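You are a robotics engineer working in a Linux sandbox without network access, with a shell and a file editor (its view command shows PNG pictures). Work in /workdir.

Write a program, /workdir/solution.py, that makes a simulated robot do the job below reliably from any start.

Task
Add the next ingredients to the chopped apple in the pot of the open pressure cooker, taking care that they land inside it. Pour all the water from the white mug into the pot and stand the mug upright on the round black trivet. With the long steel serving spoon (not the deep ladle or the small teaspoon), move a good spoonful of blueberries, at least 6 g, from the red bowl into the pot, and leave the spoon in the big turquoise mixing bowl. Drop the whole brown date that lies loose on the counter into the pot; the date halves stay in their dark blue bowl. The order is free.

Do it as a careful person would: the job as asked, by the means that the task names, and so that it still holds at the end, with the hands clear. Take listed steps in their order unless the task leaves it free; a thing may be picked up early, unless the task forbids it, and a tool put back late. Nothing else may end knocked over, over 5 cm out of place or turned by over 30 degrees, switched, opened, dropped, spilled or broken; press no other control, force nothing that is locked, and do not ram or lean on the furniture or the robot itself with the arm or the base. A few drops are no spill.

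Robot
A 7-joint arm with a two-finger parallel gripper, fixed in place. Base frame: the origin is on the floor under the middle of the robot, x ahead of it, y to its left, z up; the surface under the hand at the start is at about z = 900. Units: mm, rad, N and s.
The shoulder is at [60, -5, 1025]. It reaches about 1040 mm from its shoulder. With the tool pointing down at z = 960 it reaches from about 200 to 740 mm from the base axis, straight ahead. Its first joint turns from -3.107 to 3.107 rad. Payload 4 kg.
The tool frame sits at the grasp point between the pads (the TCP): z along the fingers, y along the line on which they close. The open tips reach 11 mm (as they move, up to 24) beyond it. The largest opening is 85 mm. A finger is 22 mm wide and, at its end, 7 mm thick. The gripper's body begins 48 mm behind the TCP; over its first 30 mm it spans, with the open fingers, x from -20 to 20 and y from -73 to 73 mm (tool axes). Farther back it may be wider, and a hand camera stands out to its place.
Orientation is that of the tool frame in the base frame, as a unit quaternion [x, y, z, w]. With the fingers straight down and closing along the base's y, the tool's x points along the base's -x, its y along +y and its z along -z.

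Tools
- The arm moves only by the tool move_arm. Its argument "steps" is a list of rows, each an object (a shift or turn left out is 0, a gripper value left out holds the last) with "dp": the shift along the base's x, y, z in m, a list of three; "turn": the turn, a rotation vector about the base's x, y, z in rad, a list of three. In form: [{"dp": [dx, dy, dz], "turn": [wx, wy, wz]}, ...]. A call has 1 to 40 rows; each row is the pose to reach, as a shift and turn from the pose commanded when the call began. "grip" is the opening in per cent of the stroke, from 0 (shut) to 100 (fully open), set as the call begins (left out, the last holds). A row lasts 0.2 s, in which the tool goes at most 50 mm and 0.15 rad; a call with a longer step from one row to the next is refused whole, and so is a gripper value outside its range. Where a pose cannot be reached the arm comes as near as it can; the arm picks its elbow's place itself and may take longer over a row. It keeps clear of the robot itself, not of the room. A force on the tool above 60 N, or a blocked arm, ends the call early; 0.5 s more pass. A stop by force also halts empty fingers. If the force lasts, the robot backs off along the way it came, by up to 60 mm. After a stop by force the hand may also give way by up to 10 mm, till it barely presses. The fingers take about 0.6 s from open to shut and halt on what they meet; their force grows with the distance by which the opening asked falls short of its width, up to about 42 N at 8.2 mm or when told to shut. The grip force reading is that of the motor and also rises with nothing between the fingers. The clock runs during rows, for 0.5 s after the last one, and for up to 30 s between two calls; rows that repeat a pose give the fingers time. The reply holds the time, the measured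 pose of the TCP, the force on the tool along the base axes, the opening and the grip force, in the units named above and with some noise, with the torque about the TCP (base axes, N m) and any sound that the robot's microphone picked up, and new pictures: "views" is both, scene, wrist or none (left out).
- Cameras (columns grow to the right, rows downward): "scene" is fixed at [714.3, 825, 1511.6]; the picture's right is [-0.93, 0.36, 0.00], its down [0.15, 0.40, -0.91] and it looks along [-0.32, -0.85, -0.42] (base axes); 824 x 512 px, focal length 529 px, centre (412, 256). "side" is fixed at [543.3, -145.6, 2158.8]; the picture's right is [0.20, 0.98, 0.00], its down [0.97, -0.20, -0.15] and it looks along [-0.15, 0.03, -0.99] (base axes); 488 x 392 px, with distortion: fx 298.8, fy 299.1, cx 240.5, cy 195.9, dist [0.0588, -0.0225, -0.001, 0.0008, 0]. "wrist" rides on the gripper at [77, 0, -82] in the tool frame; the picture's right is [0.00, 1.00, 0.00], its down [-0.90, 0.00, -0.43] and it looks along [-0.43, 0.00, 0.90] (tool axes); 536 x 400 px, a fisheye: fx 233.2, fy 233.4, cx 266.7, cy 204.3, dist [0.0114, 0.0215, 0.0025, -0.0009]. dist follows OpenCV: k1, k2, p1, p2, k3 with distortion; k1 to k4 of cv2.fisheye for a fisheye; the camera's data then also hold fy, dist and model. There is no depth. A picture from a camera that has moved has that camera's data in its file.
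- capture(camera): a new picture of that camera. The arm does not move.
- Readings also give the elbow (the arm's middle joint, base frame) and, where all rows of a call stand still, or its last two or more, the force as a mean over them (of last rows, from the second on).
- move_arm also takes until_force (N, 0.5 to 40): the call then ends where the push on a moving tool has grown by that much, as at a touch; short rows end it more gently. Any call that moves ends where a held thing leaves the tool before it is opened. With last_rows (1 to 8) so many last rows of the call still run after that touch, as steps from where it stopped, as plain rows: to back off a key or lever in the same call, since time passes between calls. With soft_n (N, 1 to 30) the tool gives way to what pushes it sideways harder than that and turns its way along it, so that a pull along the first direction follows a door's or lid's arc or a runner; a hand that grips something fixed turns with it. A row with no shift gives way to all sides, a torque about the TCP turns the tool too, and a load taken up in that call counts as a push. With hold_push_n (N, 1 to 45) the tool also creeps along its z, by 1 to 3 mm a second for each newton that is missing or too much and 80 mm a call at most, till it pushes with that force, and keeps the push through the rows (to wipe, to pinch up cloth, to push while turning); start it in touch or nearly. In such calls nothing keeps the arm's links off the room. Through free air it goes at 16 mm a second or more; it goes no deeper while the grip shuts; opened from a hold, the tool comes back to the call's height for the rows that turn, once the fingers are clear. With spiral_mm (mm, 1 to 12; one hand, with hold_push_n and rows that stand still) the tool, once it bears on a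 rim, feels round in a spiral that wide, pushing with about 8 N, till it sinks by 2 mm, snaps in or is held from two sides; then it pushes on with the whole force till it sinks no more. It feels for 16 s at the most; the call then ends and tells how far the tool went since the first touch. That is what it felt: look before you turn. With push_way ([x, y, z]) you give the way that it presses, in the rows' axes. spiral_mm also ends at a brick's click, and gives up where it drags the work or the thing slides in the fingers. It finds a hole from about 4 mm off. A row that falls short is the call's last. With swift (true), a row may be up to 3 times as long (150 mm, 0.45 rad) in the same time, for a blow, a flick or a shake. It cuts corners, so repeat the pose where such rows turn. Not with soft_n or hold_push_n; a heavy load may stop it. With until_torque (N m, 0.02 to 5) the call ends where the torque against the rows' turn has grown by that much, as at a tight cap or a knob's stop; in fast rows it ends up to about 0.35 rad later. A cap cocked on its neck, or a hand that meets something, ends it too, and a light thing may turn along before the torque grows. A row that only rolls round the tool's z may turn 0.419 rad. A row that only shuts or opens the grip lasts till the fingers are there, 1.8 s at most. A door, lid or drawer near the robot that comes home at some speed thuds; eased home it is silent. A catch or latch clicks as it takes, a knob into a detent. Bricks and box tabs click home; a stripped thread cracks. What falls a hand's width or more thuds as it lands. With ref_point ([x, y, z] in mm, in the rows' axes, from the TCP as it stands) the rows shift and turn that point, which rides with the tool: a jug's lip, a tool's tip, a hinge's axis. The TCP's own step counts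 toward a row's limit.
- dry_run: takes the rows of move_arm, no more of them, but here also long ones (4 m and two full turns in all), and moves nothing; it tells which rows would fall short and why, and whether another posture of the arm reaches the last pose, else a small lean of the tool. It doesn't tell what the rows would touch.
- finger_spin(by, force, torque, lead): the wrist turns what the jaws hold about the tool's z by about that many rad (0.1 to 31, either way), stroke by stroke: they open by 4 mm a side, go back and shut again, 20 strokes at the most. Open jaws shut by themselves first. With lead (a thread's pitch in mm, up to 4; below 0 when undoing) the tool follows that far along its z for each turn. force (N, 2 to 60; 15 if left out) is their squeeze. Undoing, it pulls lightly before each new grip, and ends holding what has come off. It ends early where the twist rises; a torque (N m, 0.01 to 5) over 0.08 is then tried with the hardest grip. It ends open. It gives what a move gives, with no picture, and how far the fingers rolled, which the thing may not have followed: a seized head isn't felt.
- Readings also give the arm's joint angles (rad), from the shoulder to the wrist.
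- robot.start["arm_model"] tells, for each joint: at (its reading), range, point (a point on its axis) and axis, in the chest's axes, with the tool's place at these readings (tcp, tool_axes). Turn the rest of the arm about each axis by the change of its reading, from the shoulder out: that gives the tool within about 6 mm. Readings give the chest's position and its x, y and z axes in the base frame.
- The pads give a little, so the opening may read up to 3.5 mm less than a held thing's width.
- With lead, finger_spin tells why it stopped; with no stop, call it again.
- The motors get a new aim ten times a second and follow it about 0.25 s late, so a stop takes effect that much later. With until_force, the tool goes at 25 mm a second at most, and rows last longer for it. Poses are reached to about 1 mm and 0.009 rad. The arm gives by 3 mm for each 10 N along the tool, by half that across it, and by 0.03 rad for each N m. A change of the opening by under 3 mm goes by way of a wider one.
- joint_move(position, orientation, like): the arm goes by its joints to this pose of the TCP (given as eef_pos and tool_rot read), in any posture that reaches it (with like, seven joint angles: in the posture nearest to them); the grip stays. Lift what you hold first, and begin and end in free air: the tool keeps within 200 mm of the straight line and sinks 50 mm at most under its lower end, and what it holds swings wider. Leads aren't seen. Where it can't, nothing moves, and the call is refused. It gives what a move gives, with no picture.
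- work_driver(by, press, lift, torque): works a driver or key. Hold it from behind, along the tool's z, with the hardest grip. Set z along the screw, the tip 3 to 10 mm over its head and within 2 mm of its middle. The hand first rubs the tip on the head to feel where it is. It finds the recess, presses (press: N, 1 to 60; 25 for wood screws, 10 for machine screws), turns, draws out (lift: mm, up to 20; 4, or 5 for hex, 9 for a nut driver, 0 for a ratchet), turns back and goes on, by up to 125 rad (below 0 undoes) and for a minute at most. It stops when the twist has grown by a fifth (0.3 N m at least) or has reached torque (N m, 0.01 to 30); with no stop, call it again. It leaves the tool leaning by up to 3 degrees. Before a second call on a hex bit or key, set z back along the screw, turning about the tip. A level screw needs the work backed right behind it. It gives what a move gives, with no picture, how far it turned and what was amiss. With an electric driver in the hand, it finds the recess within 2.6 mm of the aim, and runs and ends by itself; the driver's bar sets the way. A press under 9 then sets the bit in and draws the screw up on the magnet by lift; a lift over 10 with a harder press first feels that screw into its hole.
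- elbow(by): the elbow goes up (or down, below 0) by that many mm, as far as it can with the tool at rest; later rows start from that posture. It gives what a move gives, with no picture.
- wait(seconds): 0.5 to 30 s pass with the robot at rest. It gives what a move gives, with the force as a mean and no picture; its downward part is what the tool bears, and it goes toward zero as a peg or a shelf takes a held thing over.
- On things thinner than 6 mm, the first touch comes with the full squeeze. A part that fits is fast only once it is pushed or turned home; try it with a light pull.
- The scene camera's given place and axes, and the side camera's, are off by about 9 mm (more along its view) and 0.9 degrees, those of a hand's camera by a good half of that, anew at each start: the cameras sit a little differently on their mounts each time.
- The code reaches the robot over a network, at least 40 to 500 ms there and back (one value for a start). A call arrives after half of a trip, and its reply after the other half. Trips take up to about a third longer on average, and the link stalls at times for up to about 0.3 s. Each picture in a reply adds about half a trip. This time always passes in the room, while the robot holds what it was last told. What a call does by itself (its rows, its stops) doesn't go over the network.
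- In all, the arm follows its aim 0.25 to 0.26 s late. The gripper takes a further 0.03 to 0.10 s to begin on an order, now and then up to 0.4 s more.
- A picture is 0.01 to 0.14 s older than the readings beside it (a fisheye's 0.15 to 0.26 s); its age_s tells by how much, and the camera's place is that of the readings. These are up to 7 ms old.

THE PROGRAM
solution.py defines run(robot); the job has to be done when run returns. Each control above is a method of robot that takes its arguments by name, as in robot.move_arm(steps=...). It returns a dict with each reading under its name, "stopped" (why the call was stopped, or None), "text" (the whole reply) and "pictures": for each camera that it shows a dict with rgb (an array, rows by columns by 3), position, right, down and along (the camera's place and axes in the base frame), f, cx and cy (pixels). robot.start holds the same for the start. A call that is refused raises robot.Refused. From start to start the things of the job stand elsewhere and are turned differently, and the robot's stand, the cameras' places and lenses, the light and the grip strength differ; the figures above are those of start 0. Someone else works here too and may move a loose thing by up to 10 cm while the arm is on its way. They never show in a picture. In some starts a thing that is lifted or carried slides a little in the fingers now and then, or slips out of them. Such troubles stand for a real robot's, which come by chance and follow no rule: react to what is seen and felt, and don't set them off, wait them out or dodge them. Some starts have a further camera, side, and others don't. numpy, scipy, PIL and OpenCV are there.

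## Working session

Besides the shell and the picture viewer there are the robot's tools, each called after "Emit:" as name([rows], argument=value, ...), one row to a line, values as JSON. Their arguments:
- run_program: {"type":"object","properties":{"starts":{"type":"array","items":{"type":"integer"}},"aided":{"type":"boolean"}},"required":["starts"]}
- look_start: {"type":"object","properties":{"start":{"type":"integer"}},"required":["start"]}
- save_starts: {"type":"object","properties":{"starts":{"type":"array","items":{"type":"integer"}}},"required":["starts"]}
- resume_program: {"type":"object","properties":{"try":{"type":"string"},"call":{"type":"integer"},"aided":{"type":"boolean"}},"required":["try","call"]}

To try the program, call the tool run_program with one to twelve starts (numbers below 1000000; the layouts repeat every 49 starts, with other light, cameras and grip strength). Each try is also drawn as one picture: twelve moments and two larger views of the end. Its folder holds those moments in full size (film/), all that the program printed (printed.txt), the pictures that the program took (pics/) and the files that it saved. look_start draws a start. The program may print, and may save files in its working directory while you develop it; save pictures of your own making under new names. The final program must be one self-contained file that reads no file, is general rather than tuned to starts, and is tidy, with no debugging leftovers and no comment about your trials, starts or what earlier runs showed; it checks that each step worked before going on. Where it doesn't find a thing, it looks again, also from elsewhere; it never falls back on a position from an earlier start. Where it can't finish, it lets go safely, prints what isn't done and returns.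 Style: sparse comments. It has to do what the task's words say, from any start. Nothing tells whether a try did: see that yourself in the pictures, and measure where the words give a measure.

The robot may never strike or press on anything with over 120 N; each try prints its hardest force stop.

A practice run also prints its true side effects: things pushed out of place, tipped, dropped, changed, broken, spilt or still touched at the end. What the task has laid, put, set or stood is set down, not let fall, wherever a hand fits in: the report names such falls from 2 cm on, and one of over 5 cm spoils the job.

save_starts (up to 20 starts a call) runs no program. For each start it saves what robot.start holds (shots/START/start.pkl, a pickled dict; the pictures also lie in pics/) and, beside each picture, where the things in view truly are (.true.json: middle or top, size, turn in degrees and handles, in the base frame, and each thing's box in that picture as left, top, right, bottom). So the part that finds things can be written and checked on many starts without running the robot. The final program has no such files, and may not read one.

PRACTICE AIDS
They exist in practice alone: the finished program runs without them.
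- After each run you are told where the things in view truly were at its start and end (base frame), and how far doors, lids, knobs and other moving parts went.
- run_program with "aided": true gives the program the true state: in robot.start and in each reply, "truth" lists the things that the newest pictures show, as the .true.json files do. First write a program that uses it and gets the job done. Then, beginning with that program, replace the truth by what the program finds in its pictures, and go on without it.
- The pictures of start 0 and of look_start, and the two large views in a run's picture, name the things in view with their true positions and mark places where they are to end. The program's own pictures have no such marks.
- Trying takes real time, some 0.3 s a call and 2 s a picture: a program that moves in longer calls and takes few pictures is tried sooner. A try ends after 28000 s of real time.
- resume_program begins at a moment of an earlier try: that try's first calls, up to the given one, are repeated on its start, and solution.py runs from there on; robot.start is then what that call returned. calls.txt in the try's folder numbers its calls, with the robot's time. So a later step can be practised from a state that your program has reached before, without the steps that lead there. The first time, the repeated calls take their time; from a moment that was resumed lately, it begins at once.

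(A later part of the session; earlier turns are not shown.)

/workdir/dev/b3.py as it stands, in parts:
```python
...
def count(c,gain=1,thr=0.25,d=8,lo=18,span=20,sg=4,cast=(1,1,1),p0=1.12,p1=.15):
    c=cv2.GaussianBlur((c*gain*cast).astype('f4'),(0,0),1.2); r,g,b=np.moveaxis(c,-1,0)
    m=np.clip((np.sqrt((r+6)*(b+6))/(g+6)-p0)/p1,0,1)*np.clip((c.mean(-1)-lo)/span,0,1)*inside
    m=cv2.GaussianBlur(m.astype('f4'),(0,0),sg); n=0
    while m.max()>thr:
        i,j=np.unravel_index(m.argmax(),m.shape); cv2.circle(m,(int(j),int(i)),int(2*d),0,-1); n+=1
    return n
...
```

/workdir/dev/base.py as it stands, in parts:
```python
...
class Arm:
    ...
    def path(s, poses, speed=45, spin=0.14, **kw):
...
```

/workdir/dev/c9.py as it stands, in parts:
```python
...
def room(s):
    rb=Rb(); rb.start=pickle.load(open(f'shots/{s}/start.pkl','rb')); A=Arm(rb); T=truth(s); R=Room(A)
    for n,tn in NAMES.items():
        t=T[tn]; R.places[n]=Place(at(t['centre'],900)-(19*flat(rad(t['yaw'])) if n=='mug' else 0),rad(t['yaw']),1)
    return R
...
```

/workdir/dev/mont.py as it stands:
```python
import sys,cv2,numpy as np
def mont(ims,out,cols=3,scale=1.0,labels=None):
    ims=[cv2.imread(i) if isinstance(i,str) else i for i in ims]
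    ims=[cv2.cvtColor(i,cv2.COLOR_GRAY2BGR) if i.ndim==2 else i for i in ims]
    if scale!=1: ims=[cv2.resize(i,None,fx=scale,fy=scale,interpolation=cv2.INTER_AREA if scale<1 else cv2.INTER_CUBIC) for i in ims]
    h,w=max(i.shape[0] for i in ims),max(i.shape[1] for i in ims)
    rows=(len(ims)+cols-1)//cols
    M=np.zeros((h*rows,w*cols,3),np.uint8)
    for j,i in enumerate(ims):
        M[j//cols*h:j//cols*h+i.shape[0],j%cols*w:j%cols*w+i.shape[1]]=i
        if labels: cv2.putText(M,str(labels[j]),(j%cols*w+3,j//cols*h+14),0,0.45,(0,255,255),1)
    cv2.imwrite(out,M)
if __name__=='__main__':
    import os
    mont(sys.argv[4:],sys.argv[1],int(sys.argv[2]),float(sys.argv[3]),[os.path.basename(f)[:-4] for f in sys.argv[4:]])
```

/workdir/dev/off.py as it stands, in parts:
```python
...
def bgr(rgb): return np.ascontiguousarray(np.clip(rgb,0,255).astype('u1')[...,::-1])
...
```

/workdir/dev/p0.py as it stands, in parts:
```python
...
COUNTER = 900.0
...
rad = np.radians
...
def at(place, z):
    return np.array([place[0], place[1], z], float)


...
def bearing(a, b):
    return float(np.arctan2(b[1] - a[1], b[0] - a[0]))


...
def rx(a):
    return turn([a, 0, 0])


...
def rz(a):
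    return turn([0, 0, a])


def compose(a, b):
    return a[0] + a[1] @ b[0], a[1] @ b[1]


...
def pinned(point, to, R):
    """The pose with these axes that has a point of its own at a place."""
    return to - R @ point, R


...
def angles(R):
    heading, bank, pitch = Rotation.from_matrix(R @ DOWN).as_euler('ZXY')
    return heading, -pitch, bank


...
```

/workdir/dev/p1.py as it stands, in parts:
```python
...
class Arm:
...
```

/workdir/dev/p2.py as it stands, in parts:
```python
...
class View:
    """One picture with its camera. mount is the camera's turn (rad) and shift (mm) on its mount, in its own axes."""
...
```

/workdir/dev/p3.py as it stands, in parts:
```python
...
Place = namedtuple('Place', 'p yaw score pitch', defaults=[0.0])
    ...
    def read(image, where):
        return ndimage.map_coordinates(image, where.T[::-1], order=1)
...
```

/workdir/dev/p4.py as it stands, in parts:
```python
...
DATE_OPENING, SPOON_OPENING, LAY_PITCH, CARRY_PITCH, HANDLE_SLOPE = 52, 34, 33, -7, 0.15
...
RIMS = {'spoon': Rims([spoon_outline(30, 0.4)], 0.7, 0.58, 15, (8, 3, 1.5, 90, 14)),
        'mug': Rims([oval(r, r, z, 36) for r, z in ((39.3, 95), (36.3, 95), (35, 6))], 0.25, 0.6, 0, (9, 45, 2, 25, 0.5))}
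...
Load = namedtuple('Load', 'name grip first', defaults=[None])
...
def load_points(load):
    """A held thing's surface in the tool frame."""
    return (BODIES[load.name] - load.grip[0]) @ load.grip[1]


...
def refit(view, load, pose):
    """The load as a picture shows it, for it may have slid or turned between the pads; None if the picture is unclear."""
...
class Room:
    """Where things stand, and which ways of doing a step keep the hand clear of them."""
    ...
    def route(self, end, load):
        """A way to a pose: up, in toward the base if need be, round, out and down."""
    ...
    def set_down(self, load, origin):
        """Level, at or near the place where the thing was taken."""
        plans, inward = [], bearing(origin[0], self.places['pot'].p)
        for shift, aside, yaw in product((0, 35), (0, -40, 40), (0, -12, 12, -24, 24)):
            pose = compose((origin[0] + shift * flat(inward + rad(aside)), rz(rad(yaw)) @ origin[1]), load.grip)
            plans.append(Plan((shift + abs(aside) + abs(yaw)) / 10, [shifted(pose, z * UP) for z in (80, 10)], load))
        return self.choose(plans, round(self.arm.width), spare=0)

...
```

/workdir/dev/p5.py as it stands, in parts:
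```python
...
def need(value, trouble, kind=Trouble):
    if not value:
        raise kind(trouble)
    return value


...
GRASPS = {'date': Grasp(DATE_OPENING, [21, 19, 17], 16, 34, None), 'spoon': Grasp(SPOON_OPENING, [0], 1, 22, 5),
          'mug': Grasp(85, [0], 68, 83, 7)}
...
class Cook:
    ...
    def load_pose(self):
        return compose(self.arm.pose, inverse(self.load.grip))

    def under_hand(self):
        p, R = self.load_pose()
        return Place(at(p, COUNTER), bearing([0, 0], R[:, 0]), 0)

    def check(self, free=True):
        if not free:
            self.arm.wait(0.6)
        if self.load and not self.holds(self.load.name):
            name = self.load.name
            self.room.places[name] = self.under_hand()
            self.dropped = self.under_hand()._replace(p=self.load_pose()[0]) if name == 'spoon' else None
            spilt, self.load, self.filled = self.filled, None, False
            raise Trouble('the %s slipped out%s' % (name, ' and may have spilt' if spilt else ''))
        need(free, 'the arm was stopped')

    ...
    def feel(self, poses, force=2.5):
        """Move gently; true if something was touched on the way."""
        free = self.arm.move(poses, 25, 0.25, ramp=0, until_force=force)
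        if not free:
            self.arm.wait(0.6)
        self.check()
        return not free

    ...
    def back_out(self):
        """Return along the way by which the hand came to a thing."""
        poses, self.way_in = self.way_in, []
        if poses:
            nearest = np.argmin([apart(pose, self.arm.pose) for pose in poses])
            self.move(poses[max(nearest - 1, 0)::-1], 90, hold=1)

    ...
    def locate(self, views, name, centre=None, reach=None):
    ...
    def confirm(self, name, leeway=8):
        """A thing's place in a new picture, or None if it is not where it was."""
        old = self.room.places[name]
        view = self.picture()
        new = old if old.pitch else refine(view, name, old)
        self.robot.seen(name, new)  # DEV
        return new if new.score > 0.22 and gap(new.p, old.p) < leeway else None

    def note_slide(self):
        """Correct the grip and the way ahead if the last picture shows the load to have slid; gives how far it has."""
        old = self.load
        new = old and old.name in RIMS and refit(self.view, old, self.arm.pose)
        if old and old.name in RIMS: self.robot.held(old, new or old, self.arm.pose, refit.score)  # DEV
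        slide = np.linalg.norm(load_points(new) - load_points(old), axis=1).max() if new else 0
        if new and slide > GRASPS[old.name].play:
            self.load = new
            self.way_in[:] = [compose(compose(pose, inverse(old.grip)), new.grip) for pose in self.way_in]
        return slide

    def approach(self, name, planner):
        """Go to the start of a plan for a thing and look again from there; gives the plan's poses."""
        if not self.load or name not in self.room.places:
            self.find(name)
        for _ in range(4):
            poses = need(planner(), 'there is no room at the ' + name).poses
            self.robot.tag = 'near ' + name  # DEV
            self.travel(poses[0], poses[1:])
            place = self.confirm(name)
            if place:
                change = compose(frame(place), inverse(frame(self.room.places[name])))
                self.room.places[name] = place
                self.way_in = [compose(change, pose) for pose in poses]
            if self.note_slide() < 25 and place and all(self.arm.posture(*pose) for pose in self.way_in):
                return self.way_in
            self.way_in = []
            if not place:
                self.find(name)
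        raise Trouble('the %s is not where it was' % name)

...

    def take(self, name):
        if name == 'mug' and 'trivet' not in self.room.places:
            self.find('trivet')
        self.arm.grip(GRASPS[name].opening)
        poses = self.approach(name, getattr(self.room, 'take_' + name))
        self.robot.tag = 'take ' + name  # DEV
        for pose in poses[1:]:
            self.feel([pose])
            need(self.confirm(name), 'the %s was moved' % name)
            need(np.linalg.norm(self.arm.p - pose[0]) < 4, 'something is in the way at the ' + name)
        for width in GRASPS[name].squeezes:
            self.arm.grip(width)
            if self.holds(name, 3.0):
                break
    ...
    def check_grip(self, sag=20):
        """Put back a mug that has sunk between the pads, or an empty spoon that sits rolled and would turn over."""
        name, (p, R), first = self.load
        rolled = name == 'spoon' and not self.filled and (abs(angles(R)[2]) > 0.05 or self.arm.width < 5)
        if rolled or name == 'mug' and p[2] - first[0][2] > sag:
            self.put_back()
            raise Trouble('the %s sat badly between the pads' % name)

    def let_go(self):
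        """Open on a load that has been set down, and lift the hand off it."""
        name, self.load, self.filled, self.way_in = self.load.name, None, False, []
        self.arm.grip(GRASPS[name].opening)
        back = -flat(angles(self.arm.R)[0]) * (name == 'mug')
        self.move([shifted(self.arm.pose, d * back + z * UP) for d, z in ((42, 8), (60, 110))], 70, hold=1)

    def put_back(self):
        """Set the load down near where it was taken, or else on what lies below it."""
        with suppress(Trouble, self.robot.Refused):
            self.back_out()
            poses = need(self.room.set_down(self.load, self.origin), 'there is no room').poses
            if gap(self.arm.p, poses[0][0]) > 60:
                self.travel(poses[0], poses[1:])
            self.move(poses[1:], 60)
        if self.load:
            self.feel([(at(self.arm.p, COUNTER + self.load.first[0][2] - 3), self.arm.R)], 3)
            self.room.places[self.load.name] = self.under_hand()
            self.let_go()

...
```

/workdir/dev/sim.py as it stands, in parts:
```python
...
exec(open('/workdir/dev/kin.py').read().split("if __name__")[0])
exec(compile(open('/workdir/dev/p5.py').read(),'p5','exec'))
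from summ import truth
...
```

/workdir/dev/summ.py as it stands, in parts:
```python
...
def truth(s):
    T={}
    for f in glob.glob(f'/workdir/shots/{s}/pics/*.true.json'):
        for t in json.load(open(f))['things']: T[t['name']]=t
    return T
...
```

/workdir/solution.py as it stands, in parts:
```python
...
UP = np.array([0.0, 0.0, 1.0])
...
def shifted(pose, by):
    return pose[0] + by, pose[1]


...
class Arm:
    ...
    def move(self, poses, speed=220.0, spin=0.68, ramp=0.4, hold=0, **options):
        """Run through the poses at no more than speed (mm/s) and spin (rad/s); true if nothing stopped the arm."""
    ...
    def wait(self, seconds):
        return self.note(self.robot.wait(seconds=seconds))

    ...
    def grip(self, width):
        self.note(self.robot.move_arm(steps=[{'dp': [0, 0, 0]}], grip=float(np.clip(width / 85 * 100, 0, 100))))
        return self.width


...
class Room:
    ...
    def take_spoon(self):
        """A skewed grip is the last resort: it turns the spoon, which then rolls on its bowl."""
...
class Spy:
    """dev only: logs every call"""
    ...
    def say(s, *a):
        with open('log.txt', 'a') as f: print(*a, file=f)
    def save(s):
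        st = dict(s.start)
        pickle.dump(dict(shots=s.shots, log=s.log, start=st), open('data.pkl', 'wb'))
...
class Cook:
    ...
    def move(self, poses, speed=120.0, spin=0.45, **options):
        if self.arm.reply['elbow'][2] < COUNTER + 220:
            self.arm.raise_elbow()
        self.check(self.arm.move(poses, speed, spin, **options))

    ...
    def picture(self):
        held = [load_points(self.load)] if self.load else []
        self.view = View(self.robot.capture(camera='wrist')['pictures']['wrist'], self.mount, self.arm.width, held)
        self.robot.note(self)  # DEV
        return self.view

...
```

View /workdir/v/a.png

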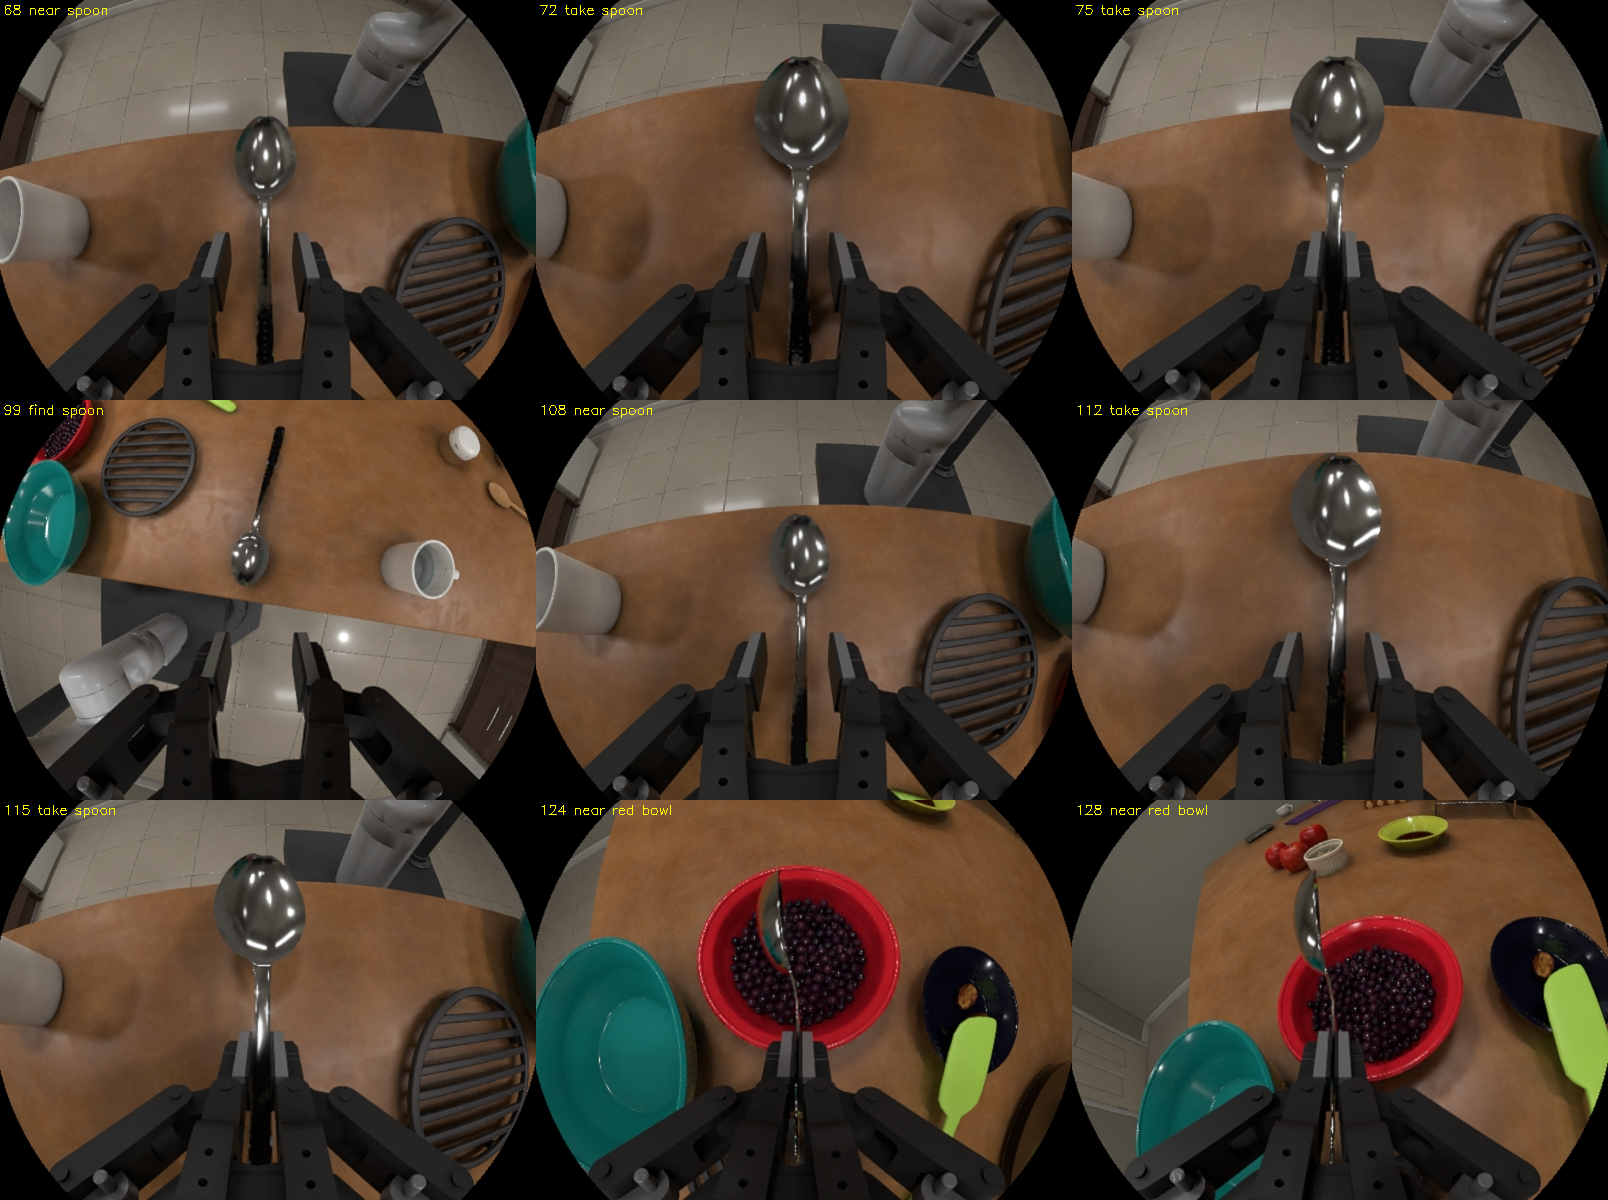

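```bash
cd /workdir; cat dev/off.py; cat > dev/r1.py <<'E'
exec(open('/workdir/dev/off.py').read())
import glob,os
out=[]
for f in sorted(glob.glob('/workdir/runs/0[12][0-9]*/data.pkl')+glob.glob('/workdir/runs/03*/data.pkl')):
    if int(f.split('/')[3][:3])<17: continue
    d=pickle.load(open(f,'rb'))
    for s in d['shots']:
        if s['tag']=='take spoon' and s.get('load')=='spoon':
            out.append((f.split('/')[3],s))
pickle.dump(out,open('/tmp/takes.pkl','wb')); print(len(out))
E
python3 dev/r1.py; cat > dev/r2.py <<'E'
exec(open('/workdir/dev/off.py').read())
for name,s in pickle.load(open('/tmp/takes.pkl','rb')):
    load=Load('spoon',s['grip'],s['grip']); v=View(s,s['mount'],s['width'],[load_points(load)])
    pose=np.array(s['eef']),Rotation.from_quat(s['quat']).as_matrix()
    refit(v,load,pose); print(name,s['call'],'w',s['width'],'score %.2f'%refit.score,refit.x.round(1))
E
python3 dev/r2.py
```

```text
import sys,pickle,glob,time; sys.path.insert(0,'/workdir/dev')
from mont import mont
import os
for f in ['p0','p1','p2','p3','p4']:
    if os.path.exists(f'/workdir/dev/{f}.py'): exec(compile(open(f'/workdir/dev/{f}.py').read(),f,'exec'))
np.set_printoptions(precision=2,suppress=True,linewidth=170)
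def load(run): 
    d=pickle.load(open(f'/workdir/runs/{run}/data.pkl','rb')); T={}
    for s in [d['start']]+d['shots']:
        for t in s.get('truth') or []: T.setdefault(t['name'],t)
    d['T']=T; return d
def bgr(rgb): return np.ascontiguousarray(np.clip(rgb,0,255).astype('u1')[...,::-1])
S4=[0,2,5,6,7,9,14,27,31,37]
63
017_start1 76 w 10.1 score 0.70 [-0.5  0.2 -0.8 -0.2 -0. ]
017_start10 75 w 10.2 score 0.56 [-0.8  0.1 -0.3 -0.1 -0. ]
017_start11 73 w 10.0 score 0.56 [-0.4  0.1  0.6 -0.8 -0. ]
017_start13 72 w 9.7 score 0.56 [-0.6 -0.4  0.8 -5.9 -0. ]
017_start2 76 w 10.3 score 0.58 [-0.4 -0.5  0.3 -7.2 -7.5]
017_start5 98 w 9.8 score 0.59 [-0.2  0.1 -0.3 -0.9 -0. ]
019_start16 82 w 10.2 score 0.65 [-1.  -0.1 -0.4  0.4  0. ]
019_start2 90 w 9.6 score 0.52 [-0.8 -0.2  0.7 -0.5 -0. ]
019_start22 74 w 10.3 score 0.60 [-0.8  0.  -0.2 -1.3  0. ]
019_start27 96 w 10.2 score 0.57 [  0.7  -1.3   1.1  -0.1 -10.9]
019_start37 75 w 9.8 score 0.50 [-0.3  0.2  0.2 -6.9  7.4]
019_start6 93 w 10.5 score 0.46 [ -3.5  -0.1   0.8 -17.2  -0. ]
020_start27 93 w 2.5 score 0.37 [-0.4  0.2 -0.1 27.6  0. ]
020_start27 134 w 10.0 score 0.61 [ 0.3 -0.3  0.6 -2.   0. ]
020_start27 171 w 10.4 score 0.61 [-0.2  0.2  0.5 -1.2  0. ]
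021_start27 93 w 9.8 score 0.55 [  0.7  -1.8   1.3   1.  -12.2]
022_start27 93 w 9.9 score 0.68 [ 0.1 -0.3  0.5 -1.5 -8.1]
022_start27 119 w 10.3 score 0.65 [ 0.6 -0.1  0.2 -0.2 -0. ]
023_start15 73 w 10.4 score 0.56 [-0.3 -0.2  0.2 -7.6 -6.7]
023_start15 96 w 9.9 score 0.62 [-0.2  0.3  0.2 -1.5  6.9]
023_start15 118 w 10.1 score 0.55 [-0.8  0.1  0.6 -0.5 -0. ]
023_start17 75 w 10.2 score 0.56 [ 0.1 -0.  -0.2 -0.2 -0. ]
023_start18 79 w 10.4 score 0.59 [-0.4 -0.  -0.  -0.4  6.3]
023_start18 107 w 10.4 score 0.62 [ 0.8  0.  -0.1 -0.2  6.5]
023_start18 197 w 10.5 score 0.62 [-0.2  0.4 -0.2 -0.2  0. ]
023_start19 77 w 10.4 score 0.58 [-0.2  0.3  0.5 -0.4 -0. ]
023_start20 75 w 9.9 score 0.62 [-0.5  0.  -0.2 -0.  -0. ]
023_start3 74 w 9.8 score 0.50 [-0.5 -0.1 -0.5 -7.8 -0. ]
023_start4 77 w 9.8 score 0.59 [ 0.1 -0.1 -0.1  0.2 -0. ]
023_start8 73 w 9.8 score 0.53 [-0.4 -0.1 -0.  -7.5 -8.2]
024_start17 75 w 10.5 score 0.56 [ 0.   0.1 -0.2 -0.6 -0. ]
024_start21 75 w 10.5 score 0.61 [-0.5 -0.   0.6 -0.2 -0. ]
024_start23 73 w 10.0 score 0.49 [ -2.    0.3   0.1 -10.5   0. ]
024_start24 74 w 9.9 score 0.49 [-0.2 -0.3  0.2 -4.1 -7.8]
024_start25 78 w 9.7 score 0.61 [ 0.3  0.2 -0.4 -0.1 -0. ]
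024_start26 75 w 10.2 score 0.54 [-0.7 -0.2  0.5 -0.3 -0. ]
024_start27 96 w 9.9 score 0.57 [-0.9  0.7  0.9 -1.9  0. ]
024_start28 73 w 10.5 score 0.55 [-0.2 -0.  -0.2 -0.4 -0. ]
027_start21 32 w 9.2 score 0.61 [ 0.2  1.1 -0.1  2.4 -0. ]
027_start21 67 w 11.3 score 0.70 [ 0.7 -0.2  0.5  3.6 -0. ]
027_start21 101 w 9.3 score 0.67 [-0.6 -0.4  0.2  1.8 -0. ]
027_start21 135 w 10.4 score 0.84 [-1.6 -0.   0.6 -0.6  0. ]
027_start21 172 w 11.4 score 0.68 [-0.5 -0.2  0.5 -1.6  0. ]
028_start26 35 w 11.1 score 0.79 [-2.2  0.4 -0.1 -1.6 -0. ]
028_start26 70 w 13.1 score 0.86 [-1.3  0.3  0.5  0.2 -0. ]
028_start26 105 w 14.0 score 0.88 [-2.8  0.1 -0.1 -3.2  0. ]
029_start29 74 w 10.2 score 0.50 [-0.4  0.2  0.1 -9.8 -7.1]
029_start30 77 w 10.2 score 0.47 [-0.4 -0.  -0.1 -0.6 -0. ]
029_start32 76 w 9.9 score 0.62 [ 0.9 -0.1  0.4 -0.1  0. ]
029_start33 72 w 10.5 score 0.48 [-0.3 -0.5  0.3 -8.5 -7.4]
029_start34 78 w 9.9 score 0.65 [ 0.3 -0.   0.6 -0.1 -0. ]
029_start35 75 w 9.9 score 0.57 [-0.4 -0.   0.  -0.5  0. ]
029_start36 76 w 10.1 score 0.57 [-0.4  0.5 -0.6 -0.8  0. ]
029_start38 78 w 10.1 score 0.66 [-0.3 -0.   0.  -0.2 -0. ]
030_start49 73 w 10.6 score 0.53 [-0.6 -0.5  0.4 -7.4 -7.7]
030_start56 73 w 9.9 score 0.48 [ 0.   0.3  0.5 -9.2  0. ]
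030_start58 77 w 10.0 score 0.55 [-0.1 -0.2 -0.   0.1 -0. ]
030_start61 110 w 10.1 score 0.53 [-0.4  0.4 -0.9 -1.   0. ]
030_start63 107 w 9.8 score 0.50 [-0.2 -0.  -0.3 -0.2  0. ]
030_start78 105 w 10.1 score 0.48 [-0.7  0.7 -0.3 -7.8 -8.3]
030_start80 75 w 10.0 score 0.61 [ 0.6  0.2  0.3 -0.2 -0. ]
030_start80 115 w 10.5 score 0.57 [-2.4  0.2  0.3 -1.   0. ]
030_start85 74 w 9.9 score 0.63 [-0.7  0.4 -0.3 -0.4  0. ]
```

```bash
cd /workdir; cat > dev/r3.py <<'E'
exec(open('/workdir/dev/off.py').read())
d=load('030_start80'); S={s['call']:s for s in d['shots']}
class Rb: start=d['start']
arm=Arm(Rb); room=Room(arm); room.places={n:Place(*p) for n,p in S[128]['places'].items()}
def pose(s): return np.array(s['eef']),Rotation.from_quat(s['quat']).as_matrix()
first=S[115]['grip']; origin=(np.array([352.2,-182.8,900]),rz(rad(179)))
for c,g in ((128,S[128]['grip']),(124,first)):
    arm.p,arm.R=pose(S[c]); arm.width=2.2; ld=Load('spoon',g,first)
    print('grip',g[0],np.degrees(angles(g[1])))
    pl=room.set_down(ld,origin); print(pl and (pl.cost,pl.poses[0][0],np.degrees(angles(pl.poses[0][1]))))
    if pl: r=room.route(pl.poses[0],ld); print('route',r and len(r))
for c in (108,110,112,115,124,128): print(c,S[c]['age_s'] if 'age_s' in S[c] else None)
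E
python3 dev/r3.py; cat dev/mkfall.py; sed -n 1,200p runs/030_start80/calls.txt | sed -n 104,116p | cut -c1-150
```

```text
grip [-7.04 -4.89 27.66] [ 3.4  56.06 21.45]
None
grip [-3.03 -0.   29.1 ] [-0.   34.91  0.  ]
(np.float64(0.0), array([ 355.23, -182.85, 1009.1 ]), array([179.  ,  34.91,   0.  ]))
route 19
108 0.172
110 0.182
112 0.165
115 0.16
124 0.152
128 0.163
import sys; sys.path.insert(0,'/workdir/dev')
from off import *
run_,call=sys.argv[1],int(sys.argv[2]); phases=sys.argv[3]; mode=sys.argv[4]
d=load(run_); s=[s for s in d['shots'] if s['call']==call][0]
L=lambda a: np.round(np.asarray(a,float),6).tolist()
src=''.join(open(f'/workdir/dev/{f}.py').read() for f in ['p0','p1','p2','p3','p4','dbg','p5'])
sp=[v['places']['spoon'] for v in d['shots'] if 'spoon' in v.get('places',{})][-1]
src+=f'''

def run(robot):
    robot = Spy(robot)
    cook = Cook(robot)
    cook.mount[:] = {L(s['mount'])}
    cook.room.places = {{n: Place(np.array(p), y, 1) for n, (p, y) in { {n:(L(v[0]),float(v[1])) for n,v in s['places'].items()} }.items()}}
    grip = (np.array({L(s['grip'][0])}), np.array({L(s['grip'][1])}))
    cook.load = Load('spoon', grip, grip); cook.origin = (np.array({L(sp[0])}), rz({float(sp[1])}))
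    try:
        for k in {phases}:
            try:
                robot.say('PHASE', k)
                if k > 0:
                    poses = cook.approach('red bowl', lambda: cook.room.scoop(cook.load))
                    cook.move(poses[1:4], 80, hold=1); cook.move(poses[4:k + 1], 45, 0.4, hold=1)
                else:
                    poses = cook.approach('mixing bowl', lambda: cook.room.lay_spoon(cook.load))
                    cook.move(poses[1:1 - k], 60, hold=1)
                cook.arm.grip(34); cook.check()
            except Trouble as t: robot.say('TROUBLE', t)
            if cook.load: continue
            cook.back_out()
            if {mode!r} == 'truth':
                robot.tag = 'fallen %d' % k
                guess = cook.room.places['spoon']; robot.say('GUESS', guess)
                a, r = np.degrees(cook.arm.azimuth(guess.p)), gap(cook.arm.shoulder, guess.p)
                cook.sweep([(a + np.degrees(side / r), r - back, 210, 0, lean) for side, back, lean in ((-130, 100, 20), (0, 190, 35), (130, 100, 20), (0, 40, 15))])
                t = robot.truth['serving spoon']; robot.say('TRUE', t)
                pitch = rad(t['tilt']) * (1 if t['handles'][0][2] > t['centre'][2] else -1)
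                R = rz(rad(t['yaw'])) @ ry(pitch)
                place = Place(np.array(t['centre']) - R @ [0, 0, 10.8], rad(t['yaw']), 1, pitch + 1e-6)
                find, confirm = cook.find, cook.confirm
                cook.find = lambda name: cook.room.places.update(spoon=place)
                cook.confirm = lambda name, leeway=8: (confirm(name), place)[1]
                try: cook.take('spoon')
                except Trouble as t: robot.say('TROUBLE', t); break
                cook.find, cook.confirm = find, confirm
            else:
                robot.say('TAKEN', cook.attempt('spoon', lambda: None))
                if not cook.load: break
            robot.save()
        if cook.load and {mode!r} != 'truth':
            print(cook.attempt('spoon', cook.spoon_berries), cook.attempt('spoon', cook.lay_spoon))
    finally: robot.save()
'''
open('/workdir/solution.py','w').write(src)
104 199.7 s joint_move
105 203.3 s joint_move
106 204.9 s joint_move
107 206.5 s move_arm
108 206.7 s capture
109 209.0 s move_arm
110 209.2 s capture
111 211.8 s move_arm
112 211.9 s capture
113 213.3 s move_arm
114 215.3 s move_arm
115 215.5 s capture
116 217.8 s move_arm
```

```bash
cd /workdir; cat > dev/mkrock.py <<'E'
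import sys; sys.path.insert(0,'/workdir/dev')
from off import *
run_,call,body=sys.argv[1],int(sys.argv[2]),open(sys.argv[3]).read()
d=load(run_); s=[s for s in d['shots'] if s['call']==call][0]
L=lambda a: np.round(np.asarray(a,float),6).tolist()
src=''.join(open(f'/workdir/dev/{f}.py').read() for f in ['p0','p1','p2','p3','p4','dbg','p5'])
src+=f'''

def run(robot):
    robot = Spy(robot)
    cook = Cook(robot)
    cook.mount[:] = {L(s['mount'])}
    cook.room.places = {{n: Place(np.array(p), y, 1) for n, (p, y) in { {n:(L(v[0]),float(v[1])) for n,v in s['places'].items()} }.items()}}
'''
if 'grip' in s:
    sp=[v['places'][s['load']] for v in d['shots'] if s['load'] in v.get('places',{}) and v['call']<call][-1]
    src+=f'''    grip = (np.array({L(s['grip'][0])}), np.array({L(s['grip'][1])}))
    cook.load = Load({s['load']!r}, grip, grip); cook.origin = (np.array({L(sp[0])}), rz({float(sp[1])}))
'''
src+='    try:\n'+''.join('        '+l+'\n' for l in body.split('\n'))+'    finally: robot.save()\n'
open('/workdir/solution.py','w').write(src)
E
cat > /tmp/body.py <<'E'
def burst(tag, n=7):
    robot.tag = tag; out = []
    for i in range(n):
        cook.picture(); t = robot.truth['serving spoon']; out.append((t['tilt'], t['centre'][1]))
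    robot.say('BURST', tag, out)
burst('before')
poses = cook.room.take_spoon().poses
cook.arm.grip(0)
cook.move([shifted(poses[-1], 25 * UP)], 60, hold=1)
touched = not cook.arm.move([shifted(poses[-1], 6 * UP)], 8, 0.25, ramp=0, until_force=2.5)
cook.arm.wait(1)
burst('pressed', 2)
cook.move([shifted(cook.arm.pose, 8 * UP)], 10)
cook.move(poses[:1], 60, hold=1)
cook.arm.grip(34)
burst('after')
E
python3 dev/mkrock.py 030_start80 108 /tmp/body.py
```

```text
(no output)
```

Emit:
resume_program(try="030_start80", call=108, aided=true)

```text
start 80: the program ran to its end; ended at 222 s after 23 calls; force stops 0; side effects: none; picture: runs/031_start80/film.png
truly, at the start (base frame, mm): mug middle [291.0, -444.0, 947.0], turned -86.0 degrees; inner pot middle [782.0, -100.0, 1056.0], turned -57.0 degrees; trivet middle [390.0, 20.0, 909.0], turned -90.0 degrees; serving spoon middle [323.0, -190.0, 911.0], turned 177.0 degrees; blueberry bowl middle [480.0, 240.0, 928.0], turned -90.0 degrees; mixing bowl middle [280.0, 190.0, 943.0], turned -90.0 degrees; date middle [346.0, -261.0, 910.0], turned -151.0 degrees; pressure key middle [659.0, -136.0, 1053.0], slid to -0.0 (shut 0.0, open 2.0); steam key middle [659.0, -136.0, 1032.0], slid to -0.0 (shut 0.0, open 2.0); stop key middle [659.0, -136.0, 1004.0], slid to -0.0 (shut 0.0, open 2.0); apple piece middle [715.0, -76.0, 1047.0], turned -58.0 degrees; spatula middle [567.0, 15.0, 927.0], turned 64.0 degrees; apple piece middle [717.0, -128.0, 1040.0], turned 76.0 degrees; simmer key middle [701.0, -199.0, 1053.0], slid to -0.0 (shut 0.0, open 2.0); minutes dial middle [669.0, -175.0, 976.0], turned to 0.0 degrees (shut 0.0, open 270.0); apple piece middle [735.0, -126.0, 1057.0], turned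 129.0 degrees
truly, at the end (base frame, mm): mug middle [291.0, -444.0, 947.0], turned -86.0 degrees; inner pot middle [782.0, -100.0, 1056.0], turned -57.0 degrees; trivet middle [390.0, 20.0, 909.0], turned -90.0 degrees; serving spoon middle [348.0, -184.0, 911.0], turned 178.0 degrees; blueberry bowl middle [480.0, 240.0, 928.0], turned -90.0 degrees; mixing bowl middle [280.0, 190.0, 943.0], turned -90.0 degrees; date middle [808.0, -97.0, 1056.0], turned -26.0 degrees; spatula middle [567.0, 15.0, 927.0], turned 64.0 degrees; minutes dial middle [669.0, -175.0, 976.0], turned to 0.0 degrees (shut 0.0, open 270.0); apple piece middle [717.0, -128.0, 1040.0], turned 76.0 degrees; apple piece middle [715.0, -75.0, 1047.0], turned -58.0 degrees; apple piece middle [735.0, -126.0, 1057.0], turned 129.0 degrees; dial middle [550.0, -520.0, 948.0], turned to 0.0 degrees (shut 0.0, open 355.0); apple piece middle [746.0, -149.0, 1041.0], turned 93.0 degrees; kitchen timer middle [550.0, -520.0, 917.0], turned -80.0 degrees; apple piece middle [741.0, -55.0, 1031.0], turned -137.0 degrees
truly, parts that move: pressure key slides from 0 (shut) to 2 (open) mm: -0 at the start, -0 to -0 on the way, -0 at the end; steam key slides from 0 (shut) to 2 (open) mm: -0 at the start, -0 to -0 on the way, -0 at the end; stop key slides from 0 (shut) to 2 (open) mm: -0 at the start, -0 to -0 on the way, -0 at the end; simmer key slides from 0 (shut) to 2 (open) mm: -0 at the start, -0 to -0 on the way, -0 at the end; minutes dial turns from 0 (shut) to 270 (open) degrees: 0 at the start, 0 to 0 on the way, 0 at the end; warm key slides from 0 (shut) to 2 (open) mm: -0 at the start, -0 to -0 on the way, -0 at the end; dial turns from 0 (shut) to 355 (open) degrees: 0 at the start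, 0 to 0 on the way, 0 at the end; start key slides from 0 (shut) to 2 (open) mm: -0 at the start, -0 to -0 on the way, -0 at the end
```

```bash
cd /workdir; cut -c1-260 runs/031_start80/log.txt | sed -E 's/ q\[[^]]*\]//'
```

```text
BURST before [(3, -184.0), (3, -184.0), (3, -184.0), (3, -184.0), (3, -184.0), (3, -184.0), (3, -184.0)]
  #8 move t209 p[352.1, -184.5, 1009.2] h177 l35 b-0 F[0.1, -0.7, -0.4] M[0.0, 0.01, 0.0] w0.3 f20.5 
  #9 move t211 p[352.3, -184.4, 954.3] h177 l35 b-0 F[-0.2, 0.4, 0.3] M[0.02, 0.01, 0.0] w0.3 f20.8 
  #10 move t213 p[351.3, -184.0, 943.1] h177 l35 b0 F[0.0, -0.5, 0.6] M[-0.05, 0.01, 0.0] w0.3 f20.9 stopped in row 9: the force on the tool changed by as much as was asked; the commanded pose now lies on the row's line, 
  #11 wait t215 p[351.3, -184.0, 943.1] h177 l35 b0 F[0.3, -0.5, -0.6] M[0.03, 0.01, 0.0] w0.3 f21.2 
BURST pressed [(3, -184.0), (3, -184.0)]
  #14 move t217 p[352.5, -183.4, 951.9] h177 l35 b0 F[-0.5, 0.3, -0.7] M[0.0, 0.0, 0.03] w0.3 f20.8 
  #15 move t220 p[350.1, -184.6, 1009.9] h177 l35 b-0 F[0.3, 0.5, -0.4] M[-0.01, 0.01, 0.01] w0.3 f20.9 
  #16 move t221 p[350.1, -184.7, 1009.8] h177 l35 b-0 F[0.3, -0.5, -0.6] M[0.01, 0.0, -0.02] w33.9 f0.1 
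BURST after [(3, -184.0), (3, -184.0), (3, -184.0), (3, -184.0), (3, -184.0), (3, -184.0), (3, -184.0)]
```

```bash
cd /workdir; cat > /tmp/m.py <<'E'
exec(open('/workdir/dev/off.py').read())
d=load('030_start80'); S={s['call']:s for s in d['shots']}
e=load('031_start80')['shots']
L=[(S[c],'orig %d'%c) for c in (68,70,72,108,110,112)]+[(s,'%s %d'%(s['tag'],s['call'])) for s in e[:6]+e[7:13]]
mont([bgr(s['rgb'][30:230,190:340]) for s,_ in L],'/workdir/v/a.png',6,1.6,[t for _,t in L])
E
python3 /tmp/m.py
```

```text
(no output)
```

View /workdir/v/a.png

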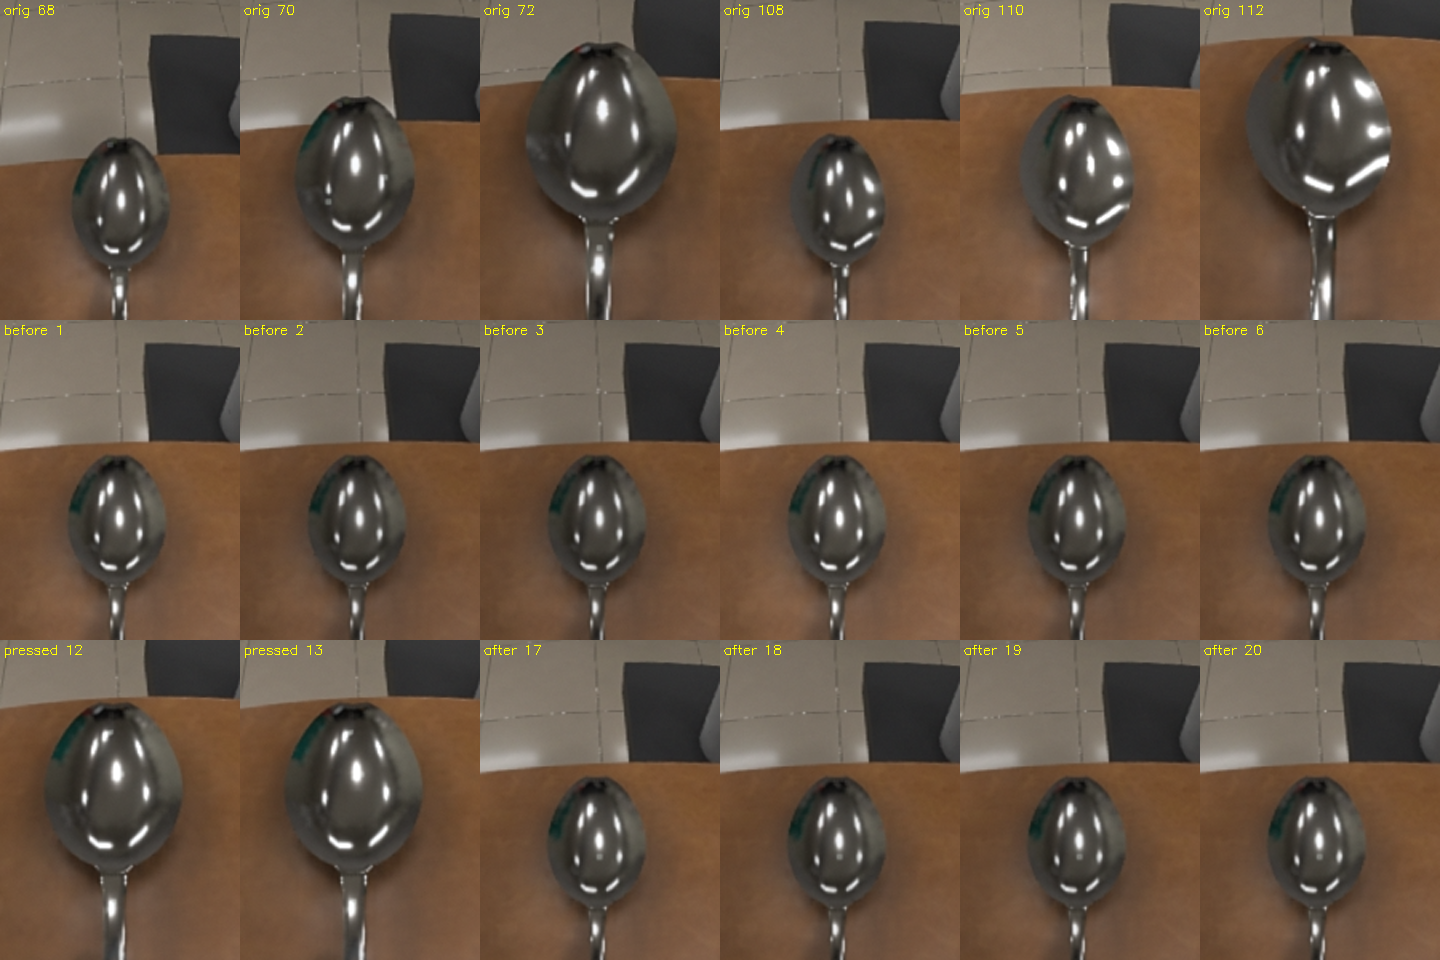

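```bash
cd /workdir; cp dev/p5.py dev/old/p5_v31.py; python3 - <<'E'
s=open('dev/p5.py').read()
def rep(a,b):
    global s
    assert s.count(a)==1,(a,s.count(a)); s=s.replace(a,b)
rep('''    def under_hand(self):
        p, R = self.load_pose()
        return Place(at(p, COUNTER), bearing([0, 0], R[:, 0]), 0)
''','''    def on_edge(self):
        return self.load.name == 'spoon' and self.arm.width < 5

    def note_release(self):
        """The load is to be looked for below the hand; a spoon let go above the counter may end up propped on something."""
        (p, R), name = self.load_pose(), self.load.name
        self.room.places[name] = Place(at(p, COUNTER), bearing([0, 0], R[:, 0]), 0)
        self.dropped = self.room.places[name]._replace(p=p) if name == 'spoon' and p[2] > COUNTER + 20 else None
''')
rep('''            name = self.load.name
            self.room.places[name] = self.under_hand()
            self.dropped = self.under_hand()._replace(p=self.load_pose()[0]) if name == 'spoon' else None
            spilt, self.load, self.filled = self.filled, None, False
''','''            self.note_release()
            name, spilt, self.load, self.filled = self.load.name, self.filled, None, False
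''')
rep("new = old and old.name in RIMS and refit(self.view, old, self.arm.pose)","new = old and old.name in RIMS and not self.on_edge() and refit(self.view, old, self.arm.pose)")
rep("        if not self.load or name not in self.room.places:\n","        if name not in self.room.places:\n")
rep('''    def take(self, name):
        if name == 'mug' and 'trivet' not in self.room.places:
            self.find('trivet')
        self.arm.grip(GRASPS[name].opening)
        poses = self.approach(name, getattr(self.room, 'take_' + name))
''','''    def level_spoon(self):
        """It may lie rolled on its bowl and would then turn over in the grip; a light press on the flat handle sets it level."""
        poses = self.approach('spoon', self.room.take_spoon)
        self.robot.tag = 'level'  # DEV
        self.feel(poses[1:2])
        need(self.confirm('spoon'), 'the spoon was moved')
        self.arm.grip(0)
        self.feel([shifted(poses[2], 11 * UP)], 4)
        self.back_out()
        self.arm.grip(SPOON_OPENING)

    def take(self, name):
        if name == 'mug' and 'trivet' not in self.room.places:
            self.find('trivet')
        self.arm.grip(GRASPS[name].opening)
        self.find(name)
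        if name == 'spoon' and not self.room.places[name].pitch:
            self.level_spoon()
        poses = self.approach(name, getattr(self.room, 'take_' + name))
''')
rep("(abs(angles(R)[2]) > 0.05 or self.arm.width < 5)","(abs(angles(R)[2]) > 0.05 or self.on_edge())")
rep("            self.room.places[self.load.name] = self.under_hand()\n","            self.note_release()\n")
open('dev/p5.py','w').write(s)
E
cat > /tmp/body.py <<'E'
def state(tag):
    robot.tag = tag; cook.picture(); t = robot.truth['serving spoon']; robot.say('STATE', tag, t['tilt'], t['centre'], t['yaw'], cook.arm.width)
find, level = cook.find, cook.level_spoon
cook.find = lambda name: cook.locate([cook.picture()], name, cook.room.places[name].p, 140)
def lay(bank):
    g = cook.load.grip; p, R = cook.load_pose()
    pose = compose(pinned(np.array([0, 0, 30.]), at(p, COUNTER + 30), rz(bearing([0, 0], R[:, 0])) @ rx(rad(bank))), g)
    cook.move([shifted(pose, 25 * UP)], 60); cook.move([shifted(pose, 3 * UP)], 20, hold=2); cook.note_release(); cook.let_go(); cook.arm.wait(2)
cook.level_spoon = lambda: None
cook.take('spoon')
for bank in (18, -18, 28, -28):
    lay(bank); state('laid %d' % bank)
    cook.find('spoon'); level(); state('levelled')
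    try: cook.take('spoon')
    except Trouble as t: robot.say('TROUBLE', t); cook.take('spoon')
    state('taken')
E
python3 dev/mkrock.py 030_start80 108 /tmp/body.py
```

```text
(no output)
```

Emit:
resume_program(try="030_start80", call=108, aided=true)

```text
start 80: the program crashed; ended at 218 s after 10 calls; force stops 0; side effects: none; picture: runs/032_start80/film.png
truly, at the start (base frame, mm): mug middle [291.0, -444.0, 947.0], turned -86.0 degrees; inner pot middle [782.0, -100.0, 1056.0], turned -57.0 degrees; trivet middle [390.0, 20.0, 909.0], turned -90.0 degrees; serving spoon middle [323.0, -190.0, 911.0], turned 177.0 degrees; blueberry bowl middle [480.0, 240.0, 928.0], turned -90.0 degrees; mixing bowl middle [280.0, 190.0, 943.0], turned -90.0 degrees; date middle [346.0, -261.0, 910.0], turned -151.0 degrees; pressure key middle [659.0, -136.0, 1053.0], slid to -0.0 (shut 0.0, open 2.0); steam key middle [659.0, -136.0, 1032.0], slid to -0.0 (shut 0.0, open 2.0); stop key middle [659.0, -136.0, 1004.0], slid to -0.0 (shut 0.0, open 2.0); apple piece middle [715.0, -76.0, 1047.0], turned -58.0 degrees; spatula middle [567.0, 15.0, 927.0], turned 64.0 degrees; apple piece middle [717.0, -128.0, 1040.0], turned 76.0 degrees; simmer key middle [701.0, -199.0, 1053.0], slid to -0.0 (shut 0.0, open 2.0); minutes dial middle [669.0, -175.0, 976.0], turned to 0.0 degrees (shut 0.0, open 270.0); apple piece middle [735.0, -126.0, 1057.0], turned 129.0 degrees
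truly, at the end (base frame, mm): mug middle [291.0, -444.0, 947.0], turned -86.0 degrees; inner pot middle [782.0, -100.0, 1056.0], turned -57.0 degrees; trivet middle [390.0, 20.0, 909.0], turned -90.0 degrees; serving spoon middle [357.0, -181.0, 911.0], turned 179.0 degrees; blueberry bowl middle [480.0, 240.0, 928.0], turned -90.0 degrees; mixing bowl middle [280.0, 190.0, 943.0], turned -90.0 degrees; date middle [808.0, -97.0, 1056.0], turned -26.0 degrees; spatula middle [567.0, 15.0, 927.0], turned 64.0 degrees; minutes dial middle [669.0, -175.0, 976.0], turned to 0.0 degrees (shut 0.0, open 270.0); apple piece middle [717.0, -128.0, 1040.0], turned 76.0 degrees; apple piece middle [715.0, -75.0, 1047.0], turned -58.0 degrees; dial middle [550.0, -520.0, 948.0], turned to 0.0 degrees (shut 0.0, open 355.0); kitchen timer middle [550.0, -520.0, 917.0], turned -80.0 degrees; apple piece middle [735.0, -126.0, 1057.0], turned 129.0 degrees; apple piece middle [746.0, -149.0, 1041.0], turned 93.0 degrees; apple piece middle [741.0, -55.0, 1031.0], turned -137.0 degrees
truly, parts that move: pressure key slides from 0 (shut) to 2 (open) mm: -0 at the start, -0 to -0 on the way, -0 at the end; steam key slides from 0 (shut) to 2 (open) mm: -0 at the start, -0 to -0 on the way, -0 at the end; stop key slides from 0 (shut) to 2 (open) mm: -0 at the start, -0 to -0 on the way, -0 at the end; simmer key slides from 0 (shut) to 2 (open) mm: -0 at the start, -0 to -0 on the way, -0 at the end; minutes dial turns from 0 (shut) to 270 (open) degrees: 0 at the start, 0 to 0 on the way, 0 at the end; dial turns from 0 (shut) to 355 (open) degrees: 0 at the start, 0 to 0 on the way, 0 at the end
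Traceback (most recent call last):
  File "solution.py", line 1403, in run
    cook.take('spoon')
    ~~~~~~~~~^^^^^^^^^
  File "solution.py", line 1196, in take
    self.move([shifted(self.arm.pose, 40 * UP)], 60, hold=1)
    ~~~~~~~~~^^^^^^^^^^^^^^^^^^^^^^^^^^^^^^^^^^^^^^^^^^^^^^^
  File "solution.py", line 1013, in move
    self.check(self.arm.move(poses, speed, spin, **options))
    ~~~~~~~~~~^^^^^^^^^^^^^^^^^^^^^^^^^^^^^^^^^^^^^^^^^^^^^^
  File "solution.py", line 1007, in check
    raise Trouble('the %s slipped out%s' % (name, ' and may have spilt' if spilt else ''))
<run_path>.Trouble: the spoon slipped out
```

```bash
cd /workdir; grep -h "STATE\|TROUBLE\|HELD\|SEEN near\|stopped" runs/032_start80/log.txt | cut -c1-150
```

```text
SEEN near spoon spoon [ 348.2 -184.2  900. ] yaw 178 score 0.71 err [ 0.2 -0.2] dyaw 0
```

```bash
cd /workdir; sed -i "s/^cook.take('spoon')/cook.attempt('spoon', lambda: None)/; /^    try: cook.take/d; s/^    except Trouble as t.*/    cook.attempt('spoon', lambda: None)/" /tmp/body.py; tail -7 /tmp/body.py; python3 dev/mkrock.py 030_start80 108 /tmp/body.py
```

```text
cook.level_spoon = lambda: None
cook.attempt('spoon', lambda: None)
for bank in (18, -18, 28, -28):
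    lay(bank); state('laid %d' % bank)
    cook.find('spoon'); level(); state('levelled')
    cook.attempt('spoon', lambda: None)
    state('taken')
```

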